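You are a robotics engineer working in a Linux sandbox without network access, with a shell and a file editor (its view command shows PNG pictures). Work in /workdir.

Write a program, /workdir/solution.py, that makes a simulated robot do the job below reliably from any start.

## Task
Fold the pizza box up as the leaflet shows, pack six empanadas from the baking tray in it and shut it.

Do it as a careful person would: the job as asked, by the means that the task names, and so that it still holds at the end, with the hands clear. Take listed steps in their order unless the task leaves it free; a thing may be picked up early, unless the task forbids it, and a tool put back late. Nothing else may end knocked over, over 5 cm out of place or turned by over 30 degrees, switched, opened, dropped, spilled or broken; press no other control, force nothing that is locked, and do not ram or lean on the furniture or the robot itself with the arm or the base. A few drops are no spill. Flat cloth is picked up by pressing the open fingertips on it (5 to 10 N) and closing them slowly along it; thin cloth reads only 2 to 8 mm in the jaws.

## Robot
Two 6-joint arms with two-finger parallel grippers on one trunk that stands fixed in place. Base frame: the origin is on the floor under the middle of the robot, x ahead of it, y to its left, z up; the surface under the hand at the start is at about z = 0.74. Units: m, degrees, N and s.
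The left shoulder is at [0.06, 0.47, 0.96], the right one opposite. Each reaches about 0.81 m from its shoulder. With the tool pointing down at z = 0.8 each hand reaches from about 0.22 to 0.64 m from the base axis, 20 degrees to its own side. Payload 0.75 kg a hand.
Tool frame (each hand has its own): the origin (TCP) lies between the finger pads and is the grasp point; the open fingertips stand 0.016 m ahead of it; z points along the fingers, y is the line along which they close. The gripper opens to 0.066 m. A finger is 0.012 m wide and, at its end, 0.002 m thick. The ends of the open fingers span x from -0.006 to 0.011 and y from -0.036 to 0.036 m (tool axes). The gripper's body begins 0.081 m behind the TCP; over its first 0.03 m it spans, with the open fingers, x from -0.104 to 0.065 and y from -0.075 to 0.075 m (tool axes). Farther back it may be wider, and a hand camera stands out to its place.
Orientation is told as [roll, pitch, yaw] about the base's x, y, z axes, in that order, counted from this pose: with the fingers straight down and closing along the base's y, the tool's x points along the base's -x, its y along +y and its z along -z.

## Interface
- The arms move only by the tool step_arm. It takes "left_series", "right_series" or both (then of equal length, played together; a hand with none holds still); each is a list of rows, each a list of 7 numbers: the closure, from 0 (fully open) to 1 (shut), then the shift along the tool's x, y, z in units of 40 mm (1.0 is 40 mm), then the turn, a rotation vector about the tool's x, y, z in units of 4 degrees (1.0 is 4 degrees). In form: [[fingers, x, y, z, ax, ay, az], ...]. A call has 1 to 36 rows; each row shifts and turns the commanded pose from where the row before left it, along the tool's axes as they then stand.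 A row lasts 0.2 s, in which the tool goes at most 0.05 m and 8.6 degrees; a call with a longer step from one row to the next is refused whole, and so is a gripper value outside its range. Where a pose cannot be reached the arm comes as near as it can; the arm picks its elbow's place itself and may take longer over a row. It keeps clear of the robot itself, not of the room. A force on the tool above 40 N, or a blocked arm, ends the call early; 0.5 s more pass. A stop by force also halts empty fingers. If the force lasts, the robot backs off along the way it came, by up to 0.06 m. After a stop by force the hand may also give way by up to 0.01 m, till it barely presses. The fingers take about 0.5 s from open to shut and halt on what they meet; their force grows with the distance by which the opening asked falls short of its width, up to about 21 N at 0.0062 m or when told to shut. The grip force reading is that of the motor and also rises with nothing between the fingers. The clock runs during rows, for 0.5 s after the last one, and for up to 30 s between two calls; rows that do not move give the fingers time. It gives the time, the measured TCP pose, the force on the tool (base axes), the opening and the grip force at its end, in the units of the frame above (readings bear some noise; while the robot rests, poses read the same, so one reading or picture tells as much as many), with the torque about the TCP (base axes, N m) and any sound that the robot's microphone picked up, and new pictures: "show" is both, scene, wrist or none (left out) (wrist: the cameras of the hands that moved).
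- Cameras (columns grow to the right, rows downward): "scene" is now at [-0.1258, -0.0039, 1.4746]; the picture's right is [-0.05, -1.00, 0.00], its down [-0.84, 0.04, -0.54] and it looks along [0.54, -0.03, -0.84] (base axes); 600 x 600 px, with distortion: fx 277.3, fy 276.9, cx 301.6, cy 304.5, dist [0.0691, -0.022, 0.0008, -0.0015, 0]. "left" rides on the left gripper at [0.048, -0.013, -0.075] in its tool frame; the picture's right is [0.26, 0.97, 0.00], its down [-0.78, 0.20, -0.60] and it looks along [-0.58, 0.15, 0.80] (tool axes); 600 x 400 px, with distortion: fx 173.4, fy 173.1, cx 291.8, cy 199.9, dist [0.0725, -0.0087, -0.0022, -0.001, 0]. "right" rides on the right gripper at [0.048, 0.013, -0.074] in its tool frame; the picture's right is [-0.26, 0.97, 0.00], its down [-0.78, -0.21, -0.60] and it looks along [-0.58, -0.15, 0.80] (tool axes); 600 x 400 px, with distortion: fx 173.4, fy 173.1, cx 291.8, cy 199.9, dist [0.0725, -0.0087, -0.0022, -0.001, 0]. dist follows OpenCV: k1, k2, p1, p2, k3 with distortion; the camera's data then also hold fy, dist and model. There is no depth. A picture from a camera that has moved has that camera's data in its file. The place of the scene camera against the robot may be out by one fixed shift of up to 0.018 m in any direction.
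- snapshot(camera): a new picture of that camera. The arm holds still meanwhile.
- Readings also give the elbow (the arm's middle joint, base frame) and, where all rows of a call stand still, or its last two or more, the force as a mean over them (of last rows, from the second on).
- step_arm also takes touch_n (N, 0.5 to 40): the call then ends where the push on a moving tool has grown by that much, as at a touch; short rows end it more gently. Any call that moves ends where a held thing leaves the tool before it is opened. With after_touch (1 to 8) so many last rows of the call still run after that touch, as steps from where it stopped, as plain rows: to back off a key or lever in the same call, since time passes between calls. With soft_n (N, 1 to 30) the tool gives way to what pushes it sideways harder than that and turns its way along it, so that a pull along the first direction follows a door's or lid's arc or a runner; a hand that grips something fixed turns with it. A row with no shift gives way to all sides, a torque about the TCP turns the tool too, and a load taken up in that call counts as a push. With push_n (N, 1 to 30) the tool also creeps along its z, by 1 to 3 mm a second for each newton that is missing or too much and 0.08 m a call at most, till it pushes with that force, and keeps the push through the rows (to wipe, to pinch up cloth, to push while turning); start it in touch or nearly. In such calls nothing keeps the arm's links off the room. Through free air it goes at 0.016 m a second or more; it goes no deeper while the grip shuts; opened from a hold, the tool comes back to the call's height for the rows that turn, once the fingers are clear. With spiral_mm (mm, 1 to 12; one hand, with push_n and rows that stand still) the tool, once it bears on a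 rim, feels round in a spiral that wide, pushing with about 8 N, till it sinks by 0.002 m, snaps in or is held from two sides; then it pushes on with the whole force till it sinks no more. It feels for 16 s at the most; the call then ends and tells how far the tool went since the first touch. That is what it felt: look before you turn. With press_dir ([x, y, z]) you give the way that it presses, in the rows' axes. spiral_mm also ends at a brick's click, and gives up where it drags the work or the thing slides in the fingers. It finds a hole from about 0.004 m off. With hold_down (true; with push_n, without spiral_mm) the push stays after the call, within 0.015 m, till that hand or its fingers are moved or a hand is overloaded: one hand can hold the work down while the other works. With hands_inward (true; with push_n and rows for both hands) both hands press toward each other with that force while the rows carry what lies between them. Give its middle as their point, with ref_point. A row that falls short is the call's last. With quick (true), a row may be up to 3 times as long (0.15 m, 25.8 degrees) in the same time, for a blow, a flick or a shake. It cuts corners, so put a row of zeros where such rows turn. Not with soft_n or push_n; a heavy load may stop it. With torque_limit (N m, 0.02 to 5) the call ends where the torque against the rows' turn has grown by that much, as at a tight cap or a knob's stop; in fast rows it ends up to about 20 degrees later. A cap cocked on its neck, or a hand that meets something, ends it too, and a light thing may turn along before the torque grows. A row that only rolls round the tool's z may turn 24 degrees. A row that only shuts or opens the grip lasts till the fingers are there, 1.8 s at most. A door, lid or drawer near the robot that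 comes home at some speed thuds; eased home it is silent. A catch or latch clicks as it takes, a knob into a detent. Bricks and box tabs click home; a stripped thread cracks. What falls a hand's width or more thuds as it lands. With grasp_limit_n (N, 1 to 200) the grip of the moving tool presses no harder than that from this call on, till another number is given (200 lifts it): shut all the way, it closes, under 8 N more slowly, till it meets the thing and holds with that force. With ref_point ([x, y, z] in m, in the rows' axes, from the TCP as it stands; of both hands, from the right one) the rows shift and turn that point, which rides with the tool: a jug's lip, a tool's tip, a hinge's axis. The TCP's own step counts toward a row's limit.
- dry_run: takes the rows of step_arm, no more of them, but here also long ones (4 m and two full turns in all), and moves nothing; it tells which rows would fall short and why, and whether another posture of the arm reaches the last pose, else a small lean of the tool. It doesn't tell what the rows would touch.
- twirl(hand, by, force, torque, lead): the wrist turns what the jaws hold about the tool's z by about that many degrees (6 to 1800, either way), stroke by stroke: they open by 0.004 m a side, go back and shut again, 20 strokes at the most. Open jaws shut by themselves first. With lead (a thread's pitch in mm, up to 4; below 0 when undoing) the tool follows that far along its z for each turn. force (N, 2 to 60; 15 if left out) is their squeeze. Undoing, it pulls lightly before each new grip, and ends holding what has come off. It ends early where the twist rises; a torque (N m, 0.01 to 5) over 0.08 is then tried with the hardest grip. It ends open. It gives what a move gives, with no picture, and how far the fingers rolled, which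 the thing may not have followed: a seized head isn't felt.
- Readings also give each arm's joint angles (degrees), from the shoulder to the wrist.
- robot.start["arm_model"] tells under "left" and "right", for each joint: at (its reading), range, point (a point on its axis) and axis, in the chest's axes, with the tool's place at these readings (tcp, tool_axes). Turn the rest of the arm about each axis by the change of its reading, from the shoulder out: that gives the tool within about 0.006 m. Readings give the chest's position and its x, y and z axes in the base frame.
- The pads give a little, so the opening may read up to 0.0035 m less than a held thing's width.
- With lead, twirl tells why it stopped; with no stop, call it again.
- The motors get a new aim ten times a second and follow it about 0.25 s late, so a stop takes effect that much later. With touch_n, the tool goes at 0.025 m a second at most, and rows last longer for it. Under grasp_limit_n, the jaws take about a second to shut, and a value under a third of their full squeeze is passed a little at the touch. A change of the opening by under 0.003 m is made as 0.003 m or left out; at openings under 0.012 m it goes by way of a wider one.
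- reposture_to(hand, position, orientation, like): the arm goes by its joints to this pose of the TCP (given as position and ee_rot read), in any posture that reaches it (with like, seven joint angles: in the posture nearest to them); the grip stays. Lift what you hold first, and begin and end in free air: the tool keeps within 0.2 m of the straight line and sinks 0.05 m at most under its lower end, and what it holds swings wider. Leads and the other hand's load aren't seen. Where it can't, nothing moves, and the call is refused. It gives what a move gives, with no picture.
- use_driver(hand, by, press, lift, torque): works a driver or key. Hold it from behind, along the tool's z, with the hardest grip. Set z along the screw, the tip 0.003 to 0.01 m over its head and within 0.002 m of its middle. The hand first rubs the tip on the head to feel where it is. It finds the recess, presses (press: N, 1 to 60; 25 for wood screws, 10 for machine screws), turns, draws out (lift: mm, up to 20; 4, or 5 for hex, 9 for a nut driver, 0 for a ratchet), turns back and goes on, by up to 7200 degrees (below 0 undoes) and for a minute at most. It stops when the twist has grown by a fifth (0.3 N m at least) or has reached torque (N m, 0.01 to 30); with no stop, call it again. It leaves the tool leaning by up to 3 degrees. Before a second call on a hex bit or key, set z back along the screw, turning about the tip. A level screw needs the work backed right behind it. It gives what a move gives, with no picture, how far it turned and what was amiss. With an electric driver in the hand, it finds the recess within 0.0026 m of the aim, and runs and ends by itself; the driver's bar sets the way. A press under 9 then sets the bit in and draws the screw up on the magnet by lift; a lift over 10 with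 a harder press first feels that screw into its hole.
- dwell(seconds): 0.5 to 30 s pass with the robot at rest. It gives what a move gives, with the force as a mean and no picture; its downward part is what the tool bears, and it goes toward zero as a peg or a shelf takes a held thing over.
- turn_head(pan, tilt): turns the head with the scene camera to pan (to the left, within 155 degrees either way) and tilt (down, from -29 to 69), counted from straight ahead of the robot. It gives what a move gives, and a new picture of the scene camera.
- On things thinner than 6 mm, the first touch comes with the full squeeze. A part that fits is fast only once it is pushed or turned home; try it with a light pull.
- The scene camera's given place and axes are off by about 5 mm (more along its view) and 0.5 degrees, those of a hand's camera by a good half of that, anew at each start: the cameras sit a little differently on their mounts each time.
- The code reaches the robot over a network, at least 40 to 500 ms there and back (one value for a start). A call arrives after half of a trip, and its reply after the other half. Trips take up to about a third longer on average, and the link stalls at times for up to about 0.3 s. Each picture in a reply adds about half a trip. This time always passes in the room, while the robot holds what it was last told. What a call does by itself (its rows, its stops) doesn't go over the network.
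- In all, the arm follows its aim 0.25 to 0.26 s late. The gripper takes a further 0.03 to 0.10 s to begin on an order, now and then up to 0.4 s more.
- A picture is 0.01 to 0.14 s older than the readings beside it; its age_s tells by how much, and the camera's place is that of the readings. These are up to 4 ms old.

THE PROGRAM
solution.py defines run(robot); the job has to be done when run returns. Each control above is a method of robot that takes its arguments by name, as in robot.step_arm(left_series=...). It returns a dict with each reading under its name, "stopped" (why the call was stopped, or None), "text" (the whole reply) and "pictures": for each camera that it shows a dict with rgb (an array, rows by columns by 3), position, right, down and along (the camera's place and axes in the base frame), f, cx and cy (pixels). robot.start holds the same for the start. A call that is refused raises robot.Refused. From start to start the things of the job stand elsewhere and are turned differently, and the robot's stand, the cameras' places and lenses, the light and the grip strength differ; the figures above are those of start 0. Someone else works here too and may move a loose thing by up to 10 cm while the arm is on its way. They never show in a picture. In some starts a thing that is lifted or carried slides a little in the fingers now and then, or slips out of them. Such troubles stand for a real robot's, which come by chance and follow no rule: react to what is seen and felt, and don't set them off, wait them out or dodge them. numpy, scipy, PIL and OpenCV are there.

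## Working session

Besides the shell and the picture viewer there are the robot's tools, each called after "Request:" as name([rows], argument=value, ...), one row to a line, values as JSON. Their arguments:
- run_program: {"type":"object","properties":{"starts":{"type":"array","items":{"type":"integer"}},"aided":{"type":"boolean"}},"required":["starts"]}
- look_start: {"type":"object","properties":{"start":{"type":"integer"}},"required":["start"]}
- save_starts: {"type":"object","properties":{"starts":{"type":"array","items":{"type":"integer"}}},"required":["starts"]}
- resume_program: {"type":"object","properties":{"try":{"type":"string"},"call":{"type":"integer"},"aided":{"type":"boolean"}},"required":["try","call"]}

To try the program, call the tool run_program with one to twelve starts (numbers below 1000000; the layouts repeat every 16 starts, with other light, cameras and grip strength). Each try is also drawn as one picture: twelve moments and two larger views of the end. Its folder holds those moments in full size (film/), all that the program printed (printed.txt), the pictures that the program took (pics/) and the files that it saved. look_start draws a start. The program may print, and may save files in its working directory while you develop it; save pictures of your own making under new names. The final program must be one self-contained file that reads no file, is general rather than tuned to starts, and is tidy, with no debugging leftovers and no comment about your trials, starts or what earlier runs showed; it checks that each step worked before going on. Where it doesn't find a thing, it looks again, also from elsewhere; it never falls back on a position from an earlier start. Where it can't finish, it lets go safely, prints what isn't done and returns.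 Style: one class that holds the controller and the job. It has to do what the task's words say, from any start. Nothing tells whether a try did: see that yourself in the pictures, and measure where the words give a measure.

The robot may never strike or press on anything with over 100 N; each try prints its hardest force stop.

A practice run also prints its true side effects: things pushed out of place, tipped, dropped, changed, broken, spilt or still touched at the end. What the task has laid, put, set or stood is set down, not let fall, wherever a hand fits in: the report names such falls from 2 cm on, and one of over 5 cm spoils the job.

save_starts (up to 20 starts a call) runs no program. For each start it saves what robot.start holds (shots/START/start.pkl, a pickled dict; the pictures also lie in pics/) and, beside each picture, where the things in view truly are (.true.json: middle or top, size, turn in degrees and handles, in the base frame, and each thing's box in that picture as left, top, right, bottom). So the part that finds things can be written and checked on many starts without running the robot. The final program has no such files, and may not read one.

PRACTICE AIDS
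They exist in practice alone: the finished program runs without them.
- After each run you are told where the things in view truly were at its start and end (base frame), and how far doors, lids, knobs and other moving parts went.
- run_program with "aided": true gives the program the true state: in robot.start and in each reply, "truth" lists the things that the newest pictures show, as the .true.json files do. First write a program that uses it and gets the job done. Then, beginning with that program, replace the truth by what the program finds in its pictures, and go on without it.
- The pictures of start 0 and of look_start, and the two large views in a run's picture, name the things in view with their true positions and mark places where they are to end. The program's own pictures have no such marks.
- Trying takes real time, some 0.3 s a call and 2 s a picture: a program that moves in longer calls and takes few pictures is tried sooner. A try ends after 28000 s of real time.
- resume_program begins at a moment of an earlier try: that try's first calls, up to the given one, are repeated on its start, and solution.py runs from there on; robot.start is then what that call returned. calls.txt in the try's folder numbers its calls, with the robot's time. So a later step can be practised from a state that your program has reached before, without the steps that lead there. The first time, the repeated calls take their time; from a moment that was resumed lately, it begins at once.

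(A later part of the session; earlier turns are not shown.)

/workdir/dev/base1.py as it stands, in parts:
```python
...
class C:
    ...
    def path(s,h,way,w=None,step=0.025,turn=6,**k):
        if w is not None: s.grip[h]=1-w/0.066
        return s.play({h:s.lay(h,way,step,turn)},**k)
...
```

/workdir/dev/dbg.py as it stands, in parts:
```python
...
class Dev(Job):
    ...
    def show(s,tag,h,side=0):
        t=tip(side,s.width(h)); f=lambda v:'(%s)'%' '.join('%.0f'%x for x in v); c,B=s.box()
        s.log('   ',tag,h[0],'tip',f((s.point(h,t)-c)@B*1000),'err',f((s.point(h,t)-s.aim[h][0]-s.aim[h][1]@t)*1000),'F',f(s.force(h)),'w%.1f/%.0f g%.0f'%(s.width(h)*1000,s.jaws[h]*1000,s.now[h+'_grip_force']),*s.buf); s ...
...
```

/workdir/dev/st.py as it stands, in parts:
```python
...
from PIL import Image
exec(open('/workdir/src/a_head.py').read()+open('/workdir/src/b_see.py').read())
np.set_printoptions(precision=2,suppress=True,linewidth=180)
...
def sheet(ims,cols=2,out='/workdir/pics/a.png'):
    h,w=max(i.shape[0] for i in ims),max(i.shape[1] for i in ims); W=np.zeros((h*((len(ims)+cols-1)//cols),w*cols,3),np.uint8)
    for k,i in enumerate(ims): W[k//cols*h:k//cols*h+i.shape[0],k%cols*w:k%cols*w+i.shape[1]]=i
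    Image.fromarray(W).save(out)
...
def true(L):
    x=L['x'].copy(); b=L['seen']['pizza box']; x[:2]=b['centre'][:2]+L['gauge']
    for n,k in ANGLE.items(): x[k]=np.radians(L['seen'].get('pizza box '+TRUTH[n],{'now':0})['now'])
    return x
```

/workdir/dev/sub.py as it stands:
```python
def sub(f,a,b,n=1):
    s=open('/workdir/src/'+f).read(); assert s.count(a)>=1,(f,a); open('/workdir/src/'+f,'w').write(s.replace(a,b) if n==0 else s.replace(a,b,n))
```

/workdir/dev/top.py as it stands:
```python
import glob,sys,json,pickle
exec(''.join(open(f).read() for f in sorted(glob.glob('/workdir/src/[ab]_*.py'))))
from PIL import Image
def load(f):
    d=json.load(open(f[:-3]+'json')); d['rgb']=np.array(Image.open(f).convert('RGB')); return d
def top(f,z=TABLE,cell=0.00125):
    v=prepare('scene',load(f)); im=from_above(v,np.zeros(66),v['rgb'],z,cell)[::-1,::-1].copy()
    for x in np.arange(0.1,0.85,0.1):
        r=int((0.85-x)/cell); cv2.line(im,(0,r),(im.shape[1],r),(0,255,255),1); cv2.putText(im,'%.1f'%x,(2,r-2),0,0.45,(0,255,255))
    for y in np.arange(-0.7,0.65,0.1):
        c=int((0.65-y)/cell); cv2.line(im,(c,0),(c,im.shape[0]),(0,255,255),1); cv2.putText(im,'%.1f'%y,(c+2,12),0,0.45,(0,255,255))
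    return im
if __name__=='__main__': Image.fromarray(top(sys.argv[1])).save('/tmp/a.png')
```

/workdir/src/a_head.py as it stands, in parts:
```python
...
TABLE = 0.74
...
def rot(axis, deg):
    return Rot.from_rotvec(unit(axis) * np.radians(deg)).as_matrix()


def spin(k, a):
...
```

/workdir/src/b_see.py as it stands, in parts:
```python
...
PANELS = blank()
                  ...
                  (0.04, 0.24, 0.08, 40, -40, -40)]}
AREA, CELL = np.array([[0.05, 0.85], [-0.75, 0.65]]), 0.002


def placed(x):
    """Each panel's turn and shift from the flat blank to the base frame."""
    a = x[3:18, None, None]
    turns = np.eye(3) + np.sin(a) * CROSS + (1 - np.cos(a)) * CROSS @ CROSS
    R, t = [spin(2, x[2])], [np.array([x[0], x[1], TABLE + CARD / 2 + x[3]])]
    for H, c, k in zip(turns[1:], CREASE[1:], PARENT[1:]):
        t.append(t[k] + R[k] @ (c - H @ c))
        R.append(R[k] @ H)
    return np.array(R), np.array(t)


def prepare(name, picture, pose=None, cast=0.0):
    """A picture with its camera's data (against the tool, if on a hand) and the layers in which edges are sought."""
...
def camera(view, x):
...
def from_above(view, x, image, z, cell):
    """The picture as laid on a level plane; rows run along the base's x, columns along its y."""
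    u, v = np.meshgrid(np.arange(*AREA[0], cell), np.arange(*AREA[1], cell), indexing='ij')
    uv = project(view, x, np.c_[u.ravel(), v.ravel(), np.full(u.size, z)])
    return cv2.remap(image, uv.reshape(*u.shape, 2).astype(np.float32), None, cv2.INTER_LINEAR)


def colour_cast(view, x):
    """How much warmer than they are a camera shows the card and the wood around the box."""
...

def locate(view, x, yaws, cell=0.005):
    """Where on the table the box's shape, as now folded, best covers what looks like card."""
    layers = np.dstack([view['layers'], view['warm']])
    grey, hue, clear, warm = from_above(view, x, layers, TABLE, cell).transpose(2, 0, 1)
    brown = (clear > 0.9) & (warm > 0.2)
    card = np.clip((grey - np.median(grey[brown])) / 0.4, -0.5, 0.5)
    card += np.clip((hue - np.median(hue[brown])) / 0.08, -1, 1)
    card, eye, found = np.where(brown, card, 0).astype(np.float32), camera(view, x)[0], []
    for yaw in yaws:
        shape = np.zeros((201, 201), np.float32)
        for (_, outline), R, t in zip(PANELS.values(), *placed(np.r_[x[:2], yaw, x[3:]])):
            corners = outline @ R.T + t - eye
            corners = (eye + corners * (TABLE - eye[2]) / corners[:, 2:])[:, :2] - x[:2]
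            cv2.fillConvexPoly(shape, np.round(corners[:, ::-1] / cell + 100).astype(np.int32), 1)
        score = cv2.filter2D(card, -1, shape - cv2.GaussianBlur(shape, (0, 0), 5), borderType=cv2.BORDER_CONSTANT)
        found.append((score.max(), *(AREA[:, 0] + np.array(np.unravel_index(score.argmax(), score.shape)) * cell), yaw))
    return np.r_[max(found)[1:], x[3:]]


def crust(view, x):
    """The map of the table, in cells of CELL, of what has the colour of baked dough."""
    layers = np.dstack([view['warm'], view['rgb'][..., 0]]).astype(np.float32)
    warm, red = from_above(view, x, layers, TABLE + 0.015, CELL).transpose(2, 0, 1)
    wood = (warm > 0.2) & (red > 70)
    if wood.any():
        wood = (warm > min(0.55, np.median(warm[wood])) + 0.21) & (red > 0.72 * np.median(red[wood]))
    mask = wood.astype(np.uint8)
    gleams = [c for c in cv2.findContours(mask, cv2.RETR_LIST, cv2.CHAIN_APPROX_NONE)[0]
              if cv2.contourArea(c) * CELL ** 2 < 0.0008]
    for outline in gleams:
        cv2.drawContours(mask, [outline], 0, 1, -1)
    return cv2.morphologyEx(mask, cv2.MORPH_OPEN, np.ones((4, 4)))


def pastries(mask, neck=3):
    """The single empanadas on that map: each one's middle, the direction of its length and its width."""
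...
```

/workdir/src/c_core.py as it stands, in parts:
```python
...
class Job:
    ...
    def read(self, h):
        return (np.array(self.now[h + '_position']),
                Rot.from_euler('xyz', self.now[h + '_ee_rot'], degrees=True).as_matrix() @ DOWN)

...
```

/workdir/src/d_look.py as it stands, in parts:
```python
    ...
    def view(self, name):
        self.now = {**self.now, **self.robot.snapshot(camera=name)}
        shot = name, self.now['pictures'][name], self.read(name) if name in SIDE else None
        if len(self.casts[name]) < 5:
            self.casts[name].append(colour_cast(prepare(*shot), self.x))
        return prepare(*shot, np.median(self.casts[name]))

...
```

View /tmp/a.png

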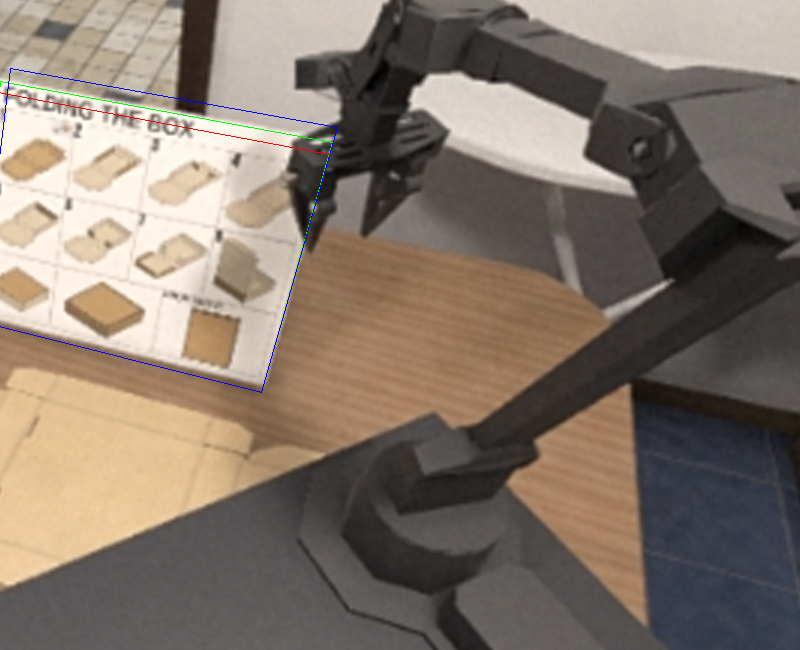

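```bash
cd /workdir; cat dev/sub.py; python3 - <<'E'
import sys
sys.path.insert(0,'dev'); from sub import sub
sub('b_see.py','''AREA, CELL = np.array([[0.05, 0.85], [-0.75, 0.65]]), 0.002
''','''AREA, CELL = np.array([[0.05, 0.85], [-0.75, 0.65]]), 0.002
# What may be in the way: the tray's outline, and the lower part of the leaflet's leaning sheet.
SHEET = rot(Y, 35)
THINGS = {'tray': np.array([(0.135, 0.085, 0.01), (-0.135, 0.085, 0.01), (-0.135, -0.085, 0.01), (0.135, -0.085, 0.01)]),
          'leaflet': np.array([(0, 0.21, 0), (0, -0.21, 0), (0, -0.21, 0.1), (0, 0.21, 0.1)]) @ SHEET.T}
''')
old=open('src/b_see.py').read()
a=old.index('def locate('); b=old.index('def crust(')
new='''def covering(eye, fit, faces, near, yaws, reach=1.0):
    """The place and turn at which a thing's faces, seen from the eye, best cover a map of 5 mm cells; and how well."""
    cells, found = np.indices(fit.shape).transpose(1, 2, 0) * 0.005 + AREA[:, 0], []
    within = np.linalg.norm(cells - near, axis=2) < reach
    for yaw in yaws:
        shape = np.zeros((201, 201), np.float32)
        for face in faces:
            corners = face @ spin(2, yaw).T + np.r_[near, TABLE] - eye
            corners = (eye + corners * (TABLE - eye[2]) / corners[:, 2:])[:, :2] - near
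            cv2.fillConvexPoly(shape, np.round(corners[:, ::-1] / 0.005 + 100).astype(np.int32), 1)
        shape -= cv2.GaussianBlur(shape, (0, 0), 5)
        score = cv2.filter2D(fit.astype(np.float32), -1, shape, borderType=cv2.BORDER_CONSTANT)[within]
        found.append((score.max() / abs(shape).sum(), *cells[within][score.argmax()], yaw))
    return np.array(max(found)[1:]), max(found)[0]


def locate(view, x, yaws):
    """Where on the table the box's shape, as now folded, best covers what looks like card."""
    layers = np.dstack([view['layers'], view['warm']])
    grey, hue, clear, warm = from_above(view, x, layers, TABLE, 0.005).transpose(2, 0, 1)
    brown = (clear > 0.9) & (warm > 0.2)
    card = np.clip((grey - np.median(grey[brown])) / 0.4, -0.5, 0.5)
    card += np.clip((hue - np.median(hue[brown])) / 0.08, -1, 1)
    faces = [outline @ R.T + t - Z * TABLE
             for (_, outline), R, t in zip(PANELS.values(), *placed(np.r_[0, 0, 0, x[3:]]))]
    return np.r_[covering(camera(view, x)[0], card * brown, faces, x[:2], yaws)[0], x[3:]]


def sight(view, x, name, near, yaws, reach):
    """Where the tray or the leaflet stands (x, y, turn), as something pale on the wood, or None."""
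    layers = np.dstack([view['layers'][..., 0], view['warm']])
    grey, warm = from_above(view, x, layers, TABLE, 0.005).transpose(2, 0, 1)
    wood, ahead = (warm > 0.25) & (grey > 4), np.arange(len(grey))[:, None] * 0.005 + AREA[0, 0] > 0.25
    pale = (warm < 0.25) & (grey > np.median(grey[wood]) + (0.25 if name == 'leaflet' else -0.3))
    fit = np.where(pale | (crust(view, x)[::5, ::5].repeat(2, 0).repeat(2, 1) > 0), 1, -1) * ahead
    place = covering(camera(view, x)[0], fit, [THINGS[name]], near, yaws, reach)[0]
    place, score = covering(camera(view, x)[0], fit, [THINGS[name]], place[:2], place[2] + np.arange(-6, 7) / 60, 0.05)
    return place, score


'''
open('src/b_see.py','w').write(old[:a]+new+old[b:])
E
cat > dev/t_sight.py <<'E'
import sys,glob,os,time
sys.path.insert(0,'dev')
from top import *
TR={}
for k in range(16):
    T=[t for g in glob.glob(f'shots/{k}/pics/*.true.json') for t in json.load(open(g))['things']]
    TR[k]=[t for t in T if t['name']=='baking tray'][:1],[t for t in T if t['name']=='pizza box'][0]
TR[1]=[dict(centre=[0.557,0.095],yaw=137)],TR[1][1]
def one(d):
    st=int(d.split('start')[1]); fs=sorted(glob.glob(d+'/pics/*_scene.png'),key=lambda f:int(os.path.basename(f).split('_')[0]))
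    if len(fs)<3 or int(os.path.basename(fs[2]).split('_')[0])>12: return None
    f=fs[2] if st%16!=1 else fs[3]
    x=np.r_[0.42,-0.1,np.zeros(64)]; pic=load(f); v=prepare('scene',pic); v=prepare('scene',pic,None,colour_cast(v,x))
    x=locate(v,x,np.radians(np.arange(-180,180,4))); off=x[:2]-TR[st%16][1]['centre'][:2]
    t0=time.time()
    L,sl=sight(v,x,'leaflet',np.array([0.6,-0.15]),np.radians(np.arange(-80,81,5)),0.45)
    E=pastries(crust(v,x)); c=np.median([e[0][:2] for e in E],0)
    T,st_=sight(v,x,'tray',c,np.radians(np.arange(0,180,5)),0.08)
    tr=TR[st%16][0]
    return '%3d L%2d box %.0f leaf (%.3f %.3f %.0f) %.2f  n%d tray %.2f '%(st,st%16,np.degrees(x[2]),*(L[:2]-off),np.degrees(L[2]),sl,len(E),st_)+('err %.0f %.0f %.0f'%(*(T[:2]-off-tr[0]['centre'][:2])*1000,(np.degrees(T[2])-tr[0]['yaw'])%180-90) if tr else '')+' %.1fs'%(time.time()-t0)
from multiprocessing import Pool
ds=sorted(sum((glob.glob('runs/%s_start*'%k) for k in sys.argv[1:]),[]),key=lambda d:int(d.split('start')[1])%16)
for r in Pool(4).map(one,ds):
    if r: print(r)
E
nproc; OMP_NUM_THREADS=1 python3 dev/t_sight.py 092 094 091
```

```text
def sub(f,a,b,n=1):
    s=open('/workdir/src/'+f).read(); assert s.count(a)>=1,(f,a); open('/workdir/src/'+f,'w').write(s.replace(a,b) if n==0 else s.replace(a,b,n))
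2
144 L 0 box 0 leaf (0.670 -0.150 -7) 0.55  n6 tray 0.79 err 5 8 0 1.2s
128 L 0 box 0 leaf (0.665 -0.150 -7) 0.56  n6 tray 0.76 err -5 8 0 0.9s
 17 L 1 box -44 leaf (0.504 -0.364 -43) 0.45  n7 tray 0.69 err -3 6 -2 0.9s
 33 L 1 box -44 leaf (0.504 -0.359 -43) 0.53  n8 tray 0.71 err -3 1 -2 1.0s
146 L 2 box 0 leaf (0.665 -0.110 0) 0.59  n6 tray 0.76 err 0 14 -0 1.5s
130 L 2 box 0 leaf (0.660 -0.120 -2) 0.59  n6 tray 0.79 err 5 4 -0 0.8s
147 L 3 box 0 leaf (0.620 -0.030 0) 0.50  n6 tray 0.79 err 1 13 2 0.9s
131 L 3 box 0 leaf (0.620 -0.040 0) 0.48  n6 tray 0.79 err 6 8 1 1.1s
148 L 4 box 0 leaf (0.670 -0.040 0) 0.53  n6 tray 0.65 err -1 20 0 1.0s
132 L 4 box 0 leaf (0.670 -0.045 1) 0.54  n6 tray 0.67 err -6 10 1 0.5s
133 L 5 box 0 leaf (0.665 -0.065 -9) 0.55  n6 tray 0.79 err -2 4 0 1.2s
150 L 6 box 0 leaf (0.675 -0.025 -8) 0.53  n6 tray 0.76 err 4 12 1 1.2s
134 L 6 box 0 leaf (0.665 -0.030 -8) 0.57  n6 tray 0.79 err 4 2 -1 1.2s
151 L 7 box 0 leaf (0.625 -0.155 -2) 0.54  n6 tray 0.77 err -3 7 1 1.0s
135 L 7 box 0 leaf (0.620 -0.150 -2) 0.53  n6 tray 0.77 err -3 12 0 1.1s
152 L 8 box 0 leaf (0.680 -0.080 -8) 0.47  n6 tray 0.71 err 2 20 -0 1.1s
136 L 8 box 0 leaf (0.675 -0.085 -8) 0.46  n6 tray 0.71 err 2 10 0 1.0s
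137 L 9 box 0 leaf (0.670 -0.075 -5) 0.55  n6 tray 0.78  0.7s
154 L10 box 0 leaf (0.620 -0.200 -7) 0.56  n6 tray 0.71 err 5 6 -1 1.0s
138 L10 box 0 leaf (0.625 -0.205 -7) 0.52  n6 tray 0.73 err 10 11 -0 1.1s
139 L11 box 0 leaf (0.665 -0.095 -1) 0.55  n6 tray 0.74 err -9 8 2 1.2s
156 L12 box 0 leaf (0.670 -0.170 1) 0.56  n6 tray 0.77 err -2 11 -0 0.6s
157 L13 box 0 leaf (0.660 -0.020 1) 0.54  n6 tray 0.78 err -7 9 1 1.1s
141 L13 box 0 leaf (0.665 -0.015 0) 0.62  n6 tray 0.76 err -2 14 -0 0.8s
158 L14 box 0 leaf (0.675 -0.110 -11) 0.46  n6 tray 0.73 err -1 11 0 0.9s
159 L15 box 0 leaf (0.670 -0.085 1) 0.56  n6 tray 0.76 err 5 9 1 0.5s
```

```bash
cd /workdir; python3 - <<'E'
import sys
sys.path.insert(0,'dev'); from sub import sub
old=open('src/b_see.py').read()
a=old.index('def sight('); b=old.index('def crust(')
new='''def sight(view, x, name):
    """Where the tray or the leaflet stands (x, y, turn), as something pale on the wood; None if it does not show."""
    layers, (face, near, turns) = np.dstack([view['layers'][..., 0], view['warm']]), THINGS[name]
    grey, warm = from_above(view, x, layers, TABLE, 0.005).transpose(2, 0, 1)
    wood, eye = (warm > 0.25) & (grey > 4), camera(view, x)[0]
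    pale = (warm < 0.25) & (grey > np.median(grey[wood]) + (0.25 if name == 'leaflet' else -0.3))
    fit = np.where(pale | (warm > np.median(warm[wood]) + 0.2), 1, -1)
    fit[:40] = 0
    place = covering(eye, fit, [face], near, np.radians(turns), 0.38)[0]
    place, score = covering(eye, fit, [face], place[:2], place[2] + np.radians(np.arange(-6, 7)), 0.05)
    return (place if score > 0.3 else None), score


def before(leaflet, p):
    """How far a point lies in front of the leaflet's sheet."""
    return np.inf if leaflet is None else (np.r_[leaflet[:2], TABLE] - p) @ spin(2, leaflet[2]) @ SHEET @ X


'''
open('src/b_see.py','w').write(old[:a]+new+old[b:])
old=open('src/b_see.py').read()
a=old.index('# What may be in the way'); b=old.index('\n\ndef placed(')
new='''# What may be in the way: the tray's rim and the lower part of the leaflet's leaning sheet, and where to look for them.
SHEET, CORNERS = rot(Y, 35), np.array([(1, 1, 1), (-1, 1, 1), (-1, -1, 1), (1, -1, 1)])
THINGS = {'tray': (CORNERS * [0.135, 0.085, 0.01], np.array([0.45, 0.27]), np.arange(0, 180, 5)),
          'leaflet': ((CORNERS[:, ::-1] * [0, 0.21, 0.05] + Z * 0.05) @ SHEET.T, np.array([0.6, -0.25]),
                      np.arange(-70, 71, 5))}
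'''
open('src/b_see.py','w').write(old[:a]+new+old[b:])
s=open('dev/t_sight.py').read()
s=s.replace("sight(v,x,'leaflet',np.array([0.6,-0.15]),np.radians(np.arange(-80,81,5)),0.45)","sight(v,x,'leaflet')").replace("sight(v,x,'tray',c,np.radians(np.arange(0,180,5)),0.08)","sight(v,x,'tray')").replace('Pool(4)','Pool(2)')
open('dev/t_sight.py','w').write(s)
E
OMP_NUM_THREADS=1 python3 dev/t_sight.py 092 094 091 090 089 088 087 086 085 084 083 082 081 080 2>&1 | awk '{k=substr($0,5,3); n[k]++; if(n[k]<=7) print}' | cut -c1-90 | head -120
```

```text
144 L 0 box 0 leaf (0.670 -0.150 -7) 0.55  n6 tray 0.80 err 5 8 0 0.5s
128 L 0 box 0 leaf (0.665 -0.150 -7) 0.56  n6 tray 0.76 err -5 8 0 0.4s
112 L 0 box 0 leaf (0.675 -0.160 -7) 0.43  n6 tray 0.55 err -5 23 3 0.4s
 64 L 0 box 0 leaf (0.670 -0.160 -7) 0.52  n6 tray 0.76 err 5 13 -1 0.4s
 80 L 0 box 0 leaf (0.670 -0.150 -7) 0.55  n6 tray 0.79 err -5 8 0 0.5s
 80 L 0 box 0 leaf (0.670 -0.150 -7) 0.55  n6 tray 0.79 err -5 8 0 0.5s
 64 L 0 box 0 leaf (0.670 -0.160 -7) 0.52  n6 tray 0.76 err 5 13 -1 0.5s
 17 L 1 box -44 leaf (0.504 -0.364 -43) 0.45  n7 tray 0.70 err -3 6 -2 0.5s
 33 L 1 box -44 leaf (0.504 -0.359 -43) 0.53  n8 tray 0.72 err -3 1 -2 0.4s
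146 L 2 box 0 leaf (0.665 -0.110 0) 0.59  n6 tray 0.76 err 0 14 -1 0.5s
130 L 2 box 0 leaf (0.660 -0.120 -2) 0.59  n6 tray 0.79 err 5 4 0 0.5s
114 L 2 box 0 leaf (0.670 -0.105 -1) 0.47  n6 tray 0.77 err 0 19 0 0.4s
 82 L 2 box 0 leaf (0.660 -0.110 -1) 0.63  n6 tray 0.81 err -5 9 0 0.5s
 66 L 2 box 0 leaf (0.670 -0.110 0) 0.60  n6 tray 0.75 err 5 9 0 0.4s
 82 L 2 box 0 leaf (0.660 -0.110 -1) 0.63  n6 tray 0.81 err -5 9 0 0.4s
 82 L 2 box 0 leaf (0.660 -0.110 -1) 0.63  n6 tray 0.81 err -5 9 0 0.5s
147 L 3 box 0 leaf (0.620 -0.035 0) 0.50  n6 tray 0.78 err 1 13 2 0.4s
131 L 3 box 0 leaf (0.620 -0.040 1) 0.47  n6 tray 0.81 err 6 8 1 0.4s
115 L 3 box 0 leaf (0.615 -0.040 0) 0.54  n7 tray 0.76 err 1 3 1 0.4s
 83 L 3 box 0 leaf (0.620 -0.035 0) 0.53  n6 tray 0.76 err 1 8 1 0.4s
 83 L 3 box 0 leaf (0.620 -0.040 1) 0.52  n6 tray 0.75 err 1 8 1 0.4s
 51 L 3 box 0 leaf (0.625 -0.040 1) 0.48  n6 tray 0.75 err 1 8 1 0.4s
148 L 4 box 0 leaf (0.670 -0.040 0) 0.53  n6 tray 0.67 err -1 20 0 0.5s
132 L 4 box 0 leaf (0.670 -0.045 1) 0.54  n6 tray 0.69 err -6 10 1 0.5s
116 L 4 box 0 leaf (0.665 -0.045 2) 0.54  n6 tray 0.74 err -6 10 0 0.4s
100 L 4 box 0 leaf (0.665 -0.050 1) 0.57  n6 tray 0.68 err -6 10 0 0.4s
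 68 L 4 box 0 leaf (0.675 -0.045 1) 0.47  n6 tray 0.69 err 4 15 0 0.4s
 68 L 4 box 0 leaf (0.675 -0.045 1) 0.47  n6 tray 0.69 err 4 15 0 0.4s
 52 L 4 box 0 leaf (0.670 -0.045 0) 0.63  n6 tray 0.68 err 4 15 0 0.4s
133 L 5 box 0 leaf (0.665 -0.065 -9) 0.55  n6 tray 0.79 err -2 4 0 0.5s
117 L 5 box 0 leaf (0.665 -0.070 -9) 0.51  n6 tray 0.76 err -2 9 0 0.5s
 69 L 5 box 0 leaf (0.665 -0.070 -9) 0.52  n6 tray 0.74 err -7 9 0 0.4s
 69 L 5 box 0 leaf (0.665 -0.070 -9) 0.52  n6 tray 0.74 err -7 9 0 0.4s
 53 L 5 box 0 leaf (0.665 -0.065 -9) 0.55  n6 tray 0.71 err -2 9 2 0.5s
 53 L 5 box 0 leaf (0.665 -0.065 -9) 0.54  n6 tray 0.71 err -2 9 -1 0.5s
150 L 6 box 0 leaf (0.675 -0.025 -8) 0.52  n6 tray 0.77 err 4 12 1 0.4s
134 L 6 box 0 leaf (0.665 -0.030 -8) 0.57  n6 tray 0.79 err 4 2 -1 0.4s
118 L 6 box 0 leaf (0.670 -0.025 -8) 0.53  n6 tray 0.79 err -1 7 0 0.4s
102 L 6 box 0 leaf (0.665 -0.025 -8) 0.52  n6 tray 0.78 err -6 7 0 0.4s
 70 L 6 box 0 leaf (0.670 -0.025 -8) 0.51  n6 tray 0.67 err -6 7 1 0.3s
 70 L 6 box 0 leaf (0.670 -0.025 -8) 0.52  n6 tray 0.68 err -6 7 1 0.5s
 70 L 6 box 0 leaf (0.670 -0.025 -8) 0.52  n6 tray 0.69 err -6 7 1 0.5s
151 L 7 box 0 leaf (0.625 -0.155 -2) 0.54  n6 tray 0.79 err -3 7 0 0.5s
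135 L 7 box 0 leaf (0.620 -0.150 -2) 0.53  n6 tray 0.79 err -3 12 0 0.5s
119 L 7 box 0 leaf (0.630 -0.150 -2) 0.47  n6 tray 0.77 err 2 17 0 0.4s
103 L 7 box 0 leaf (0.620 -0.160 -3) 0.57  n6 tray 0.80 err 7 2 1 0.4s
 87 L 7 box 0 leaf (0.620 -0.150 -1) 0.52  n6 tray 0.76 err -8 12 1 0.4s
 55 L 7 box 0 leaf (0.620 -0.155 -1) 0.53  n6 tray 0.78 err -3 7 1 0.4s
152 L 8 box 0 leaf (0.680 -0.080 -8) 0.47  n6 tray 0.73 err 2 20 0 0.4s
136 L 8 box 0 leaf (0.675 -0.085 -8) 0.46  n6 tray 0.71 err -3 10 0 0.5s
120 L 8 box 0 leaf (0.670 -0.085 -8) 0.57  n6 tray 0.74 err -3 5 0 0.5s
 72 L 8 box 0 leaf (0.675 -0.085 -10) 0.52  n6 tray 0.76 err 2 10 0 0.5s
 72 L 8 box 0 leaf (0.675 -0.085 -10) 0.52  n6 tray 0.76 err 2 10 0 0.5s
 56 L 8 box 0 leaf (0.675 -0.085 -8) 0.49  n6 tray 0.77 err 7 10 0 0.4s
 56 L 8 box 0 leaf (0.675 -0.085 -8) 0.49  n6 tray 0.76 err 2 10 0 0.4s
137 L 9 box 0 leaf (0.670 -0.075 -5) 0.55  n6 tray 0.79  0.4s
121 L 9 box 0 leaf (0.670 -0.075 -5) 0.57  n6 tray 0.76  0.4s
 89 L 9 box 0 leaf (0.665 -0.080 -5) 0.58  n6 tray 0.72  0.4s
 89 L 9 box 0 leaf (0.665 -0.080 -5) 0.58  n6 tray 0.70  0.4s
 89 L 9 box 0 leaf (0.665 -0.080 -5) 0.58  n6 tray 0.72  0.5s
 57 L 9 box 0 leaf (0.660 -0.080 -5) 0.62  n6 tray 0.77  0.5s
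154 L10 box 0 leaf (0.620 -0.200 -7) 0.56  n6 tray 0.75 err 0 6 -1 0.4s
138 L10 box 0 leaf (0.625 -0.205 -7) 0.52  n6 tray 0.71 err 10 11 -1 0.4s
122 L10 box 0 leaf (0.625 -0.195 -6) 0.52  n6 tray 0.72 err 0 16 -2 0.4s
106 L10 box 0 leaf (0.625 -0.200 -7) 0.54  n6 tray 0.73 err 5 11 -1 0.4s
 74 L10 box 0 leaf (0.625 -0.200 -5) 0.51  n6 tray 0.72 err -5 16 -2 0.4s
 74 L10 box 0 leaf (0.625 -0.200 -5) 0.52  n6 tray 0.71 err 0 16 1 0.4s
139 L11 box 0 leaf (0.665 -0.095 -1) 0.55  n6 tray 0.74 err -9 8 -1 0.4s
 91 L11 box 0 leaf (0.670 -0.090 -3) 0.55  n6 tray 0.77 err -4 13 0 0.4s
 91 L11 box 0 leaf (0.670 -0.090 -3) 0.55  n6 tray 0.77 err -4 13 0 0.4s
 59 L11 box 0 leaf (0.670 -0.105 -4) 0.46  n6 tray 0.69 err 1 13 -1 0.3s
 59 L11 box 0 leaf (0.670 -0.095 -4) 0.45  n6 tray 0.71 err 1 13 -1 0.4s
156 L12 box 0 leaf (0.670 -0.170 1) 0.56  n6 tray 0.78 err -2 11 0 0.4s
124 L12 box 0 leaf (0.670 -0.175 1) 0.60  n6 tray 0.79 err -2 6 -2 0.5s
 76 L12 box 0 leaf (0.670 -0.170 1) 0.62  n6 tray 0.79 err -2 11 0 0.4s
 76 L12 box 0 leaf (0.670 -0.170 1) 0.60  n6 tray 0.78 err -2 11 0 0.5s
 76 L12 box 0 leaf (0.670 -0.170 1) 0.60  n6 tray 0.79 err -2 11 0 0.5s
157 L13 box 0 leaf (0.660 -0.020 1) 0.54  n6 tray 0.79 err -7 9 1 0.5s
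141 L13 box 0 leaf (0.665 -0.015 0) 0.64  n6 tray 0.76 err 3 19 -1 0.5s
109 L13 box 0 leaf (0.665 -0.010 0) 0.57  n6 tray 0.78 err -2 19 0 0.4s
 93 L13 box 0 leaf (0.655 -0.020 1) 0.54  n6 tray 0.82 err -7 9 0 0.4s
 61 L13 box 0 leaf (0.660 -0.015 0) 0.59  n6 tray 0.69 err -7 14 1 0.3s
 61 L13 box 0 leaf (0.660 -0.015 0) 0.58  n6 tray 0.69 err -7 14 1 0.4s
158 L14 box 0 leaf (0.675 -0.110 -11) 0.46  n6 tray 0.75 err -1 11 0 0.5s
 94 L14 box 0 leaf (0.665 -0.110 -12) 0.56  n6 tray 0.70 err -1 1 -1 0.5s
 78 L14 box 0 leaf (0.670 -0.105 -11) 0.52  n6 tray 0.72 err -6 11 -1 0.4s
 78 L14 box 0 leaf (0.670 -0.105 -11) 0.52  n6 tray 0.72 err -6 11 -1 0.4s
159 L15 box 0 leaf (0.670 -0.085 1) 0.56  n6 tray 0.77 err 5 9 1 0.4s
127 L15 box 0 leaf (0.665 -0.080 0) 0.57  n6 tray 0.79 err 0 9 1 0.5s
 95 L15 box 0 leaf (0.670 -0.085 0) 0.63  n6 tray 0.77 err 0 4 -1 0.5s
 79 L15 box 0 leaf (0.665 -0.085 3) 0.57  n6 tray 0.80 err 0 9 1 0.5s
 79 L15 box 0 leaf (0.665 -0.085 3) 0.57  n6 tray 0.80 err 0 9 1 0.5s
```

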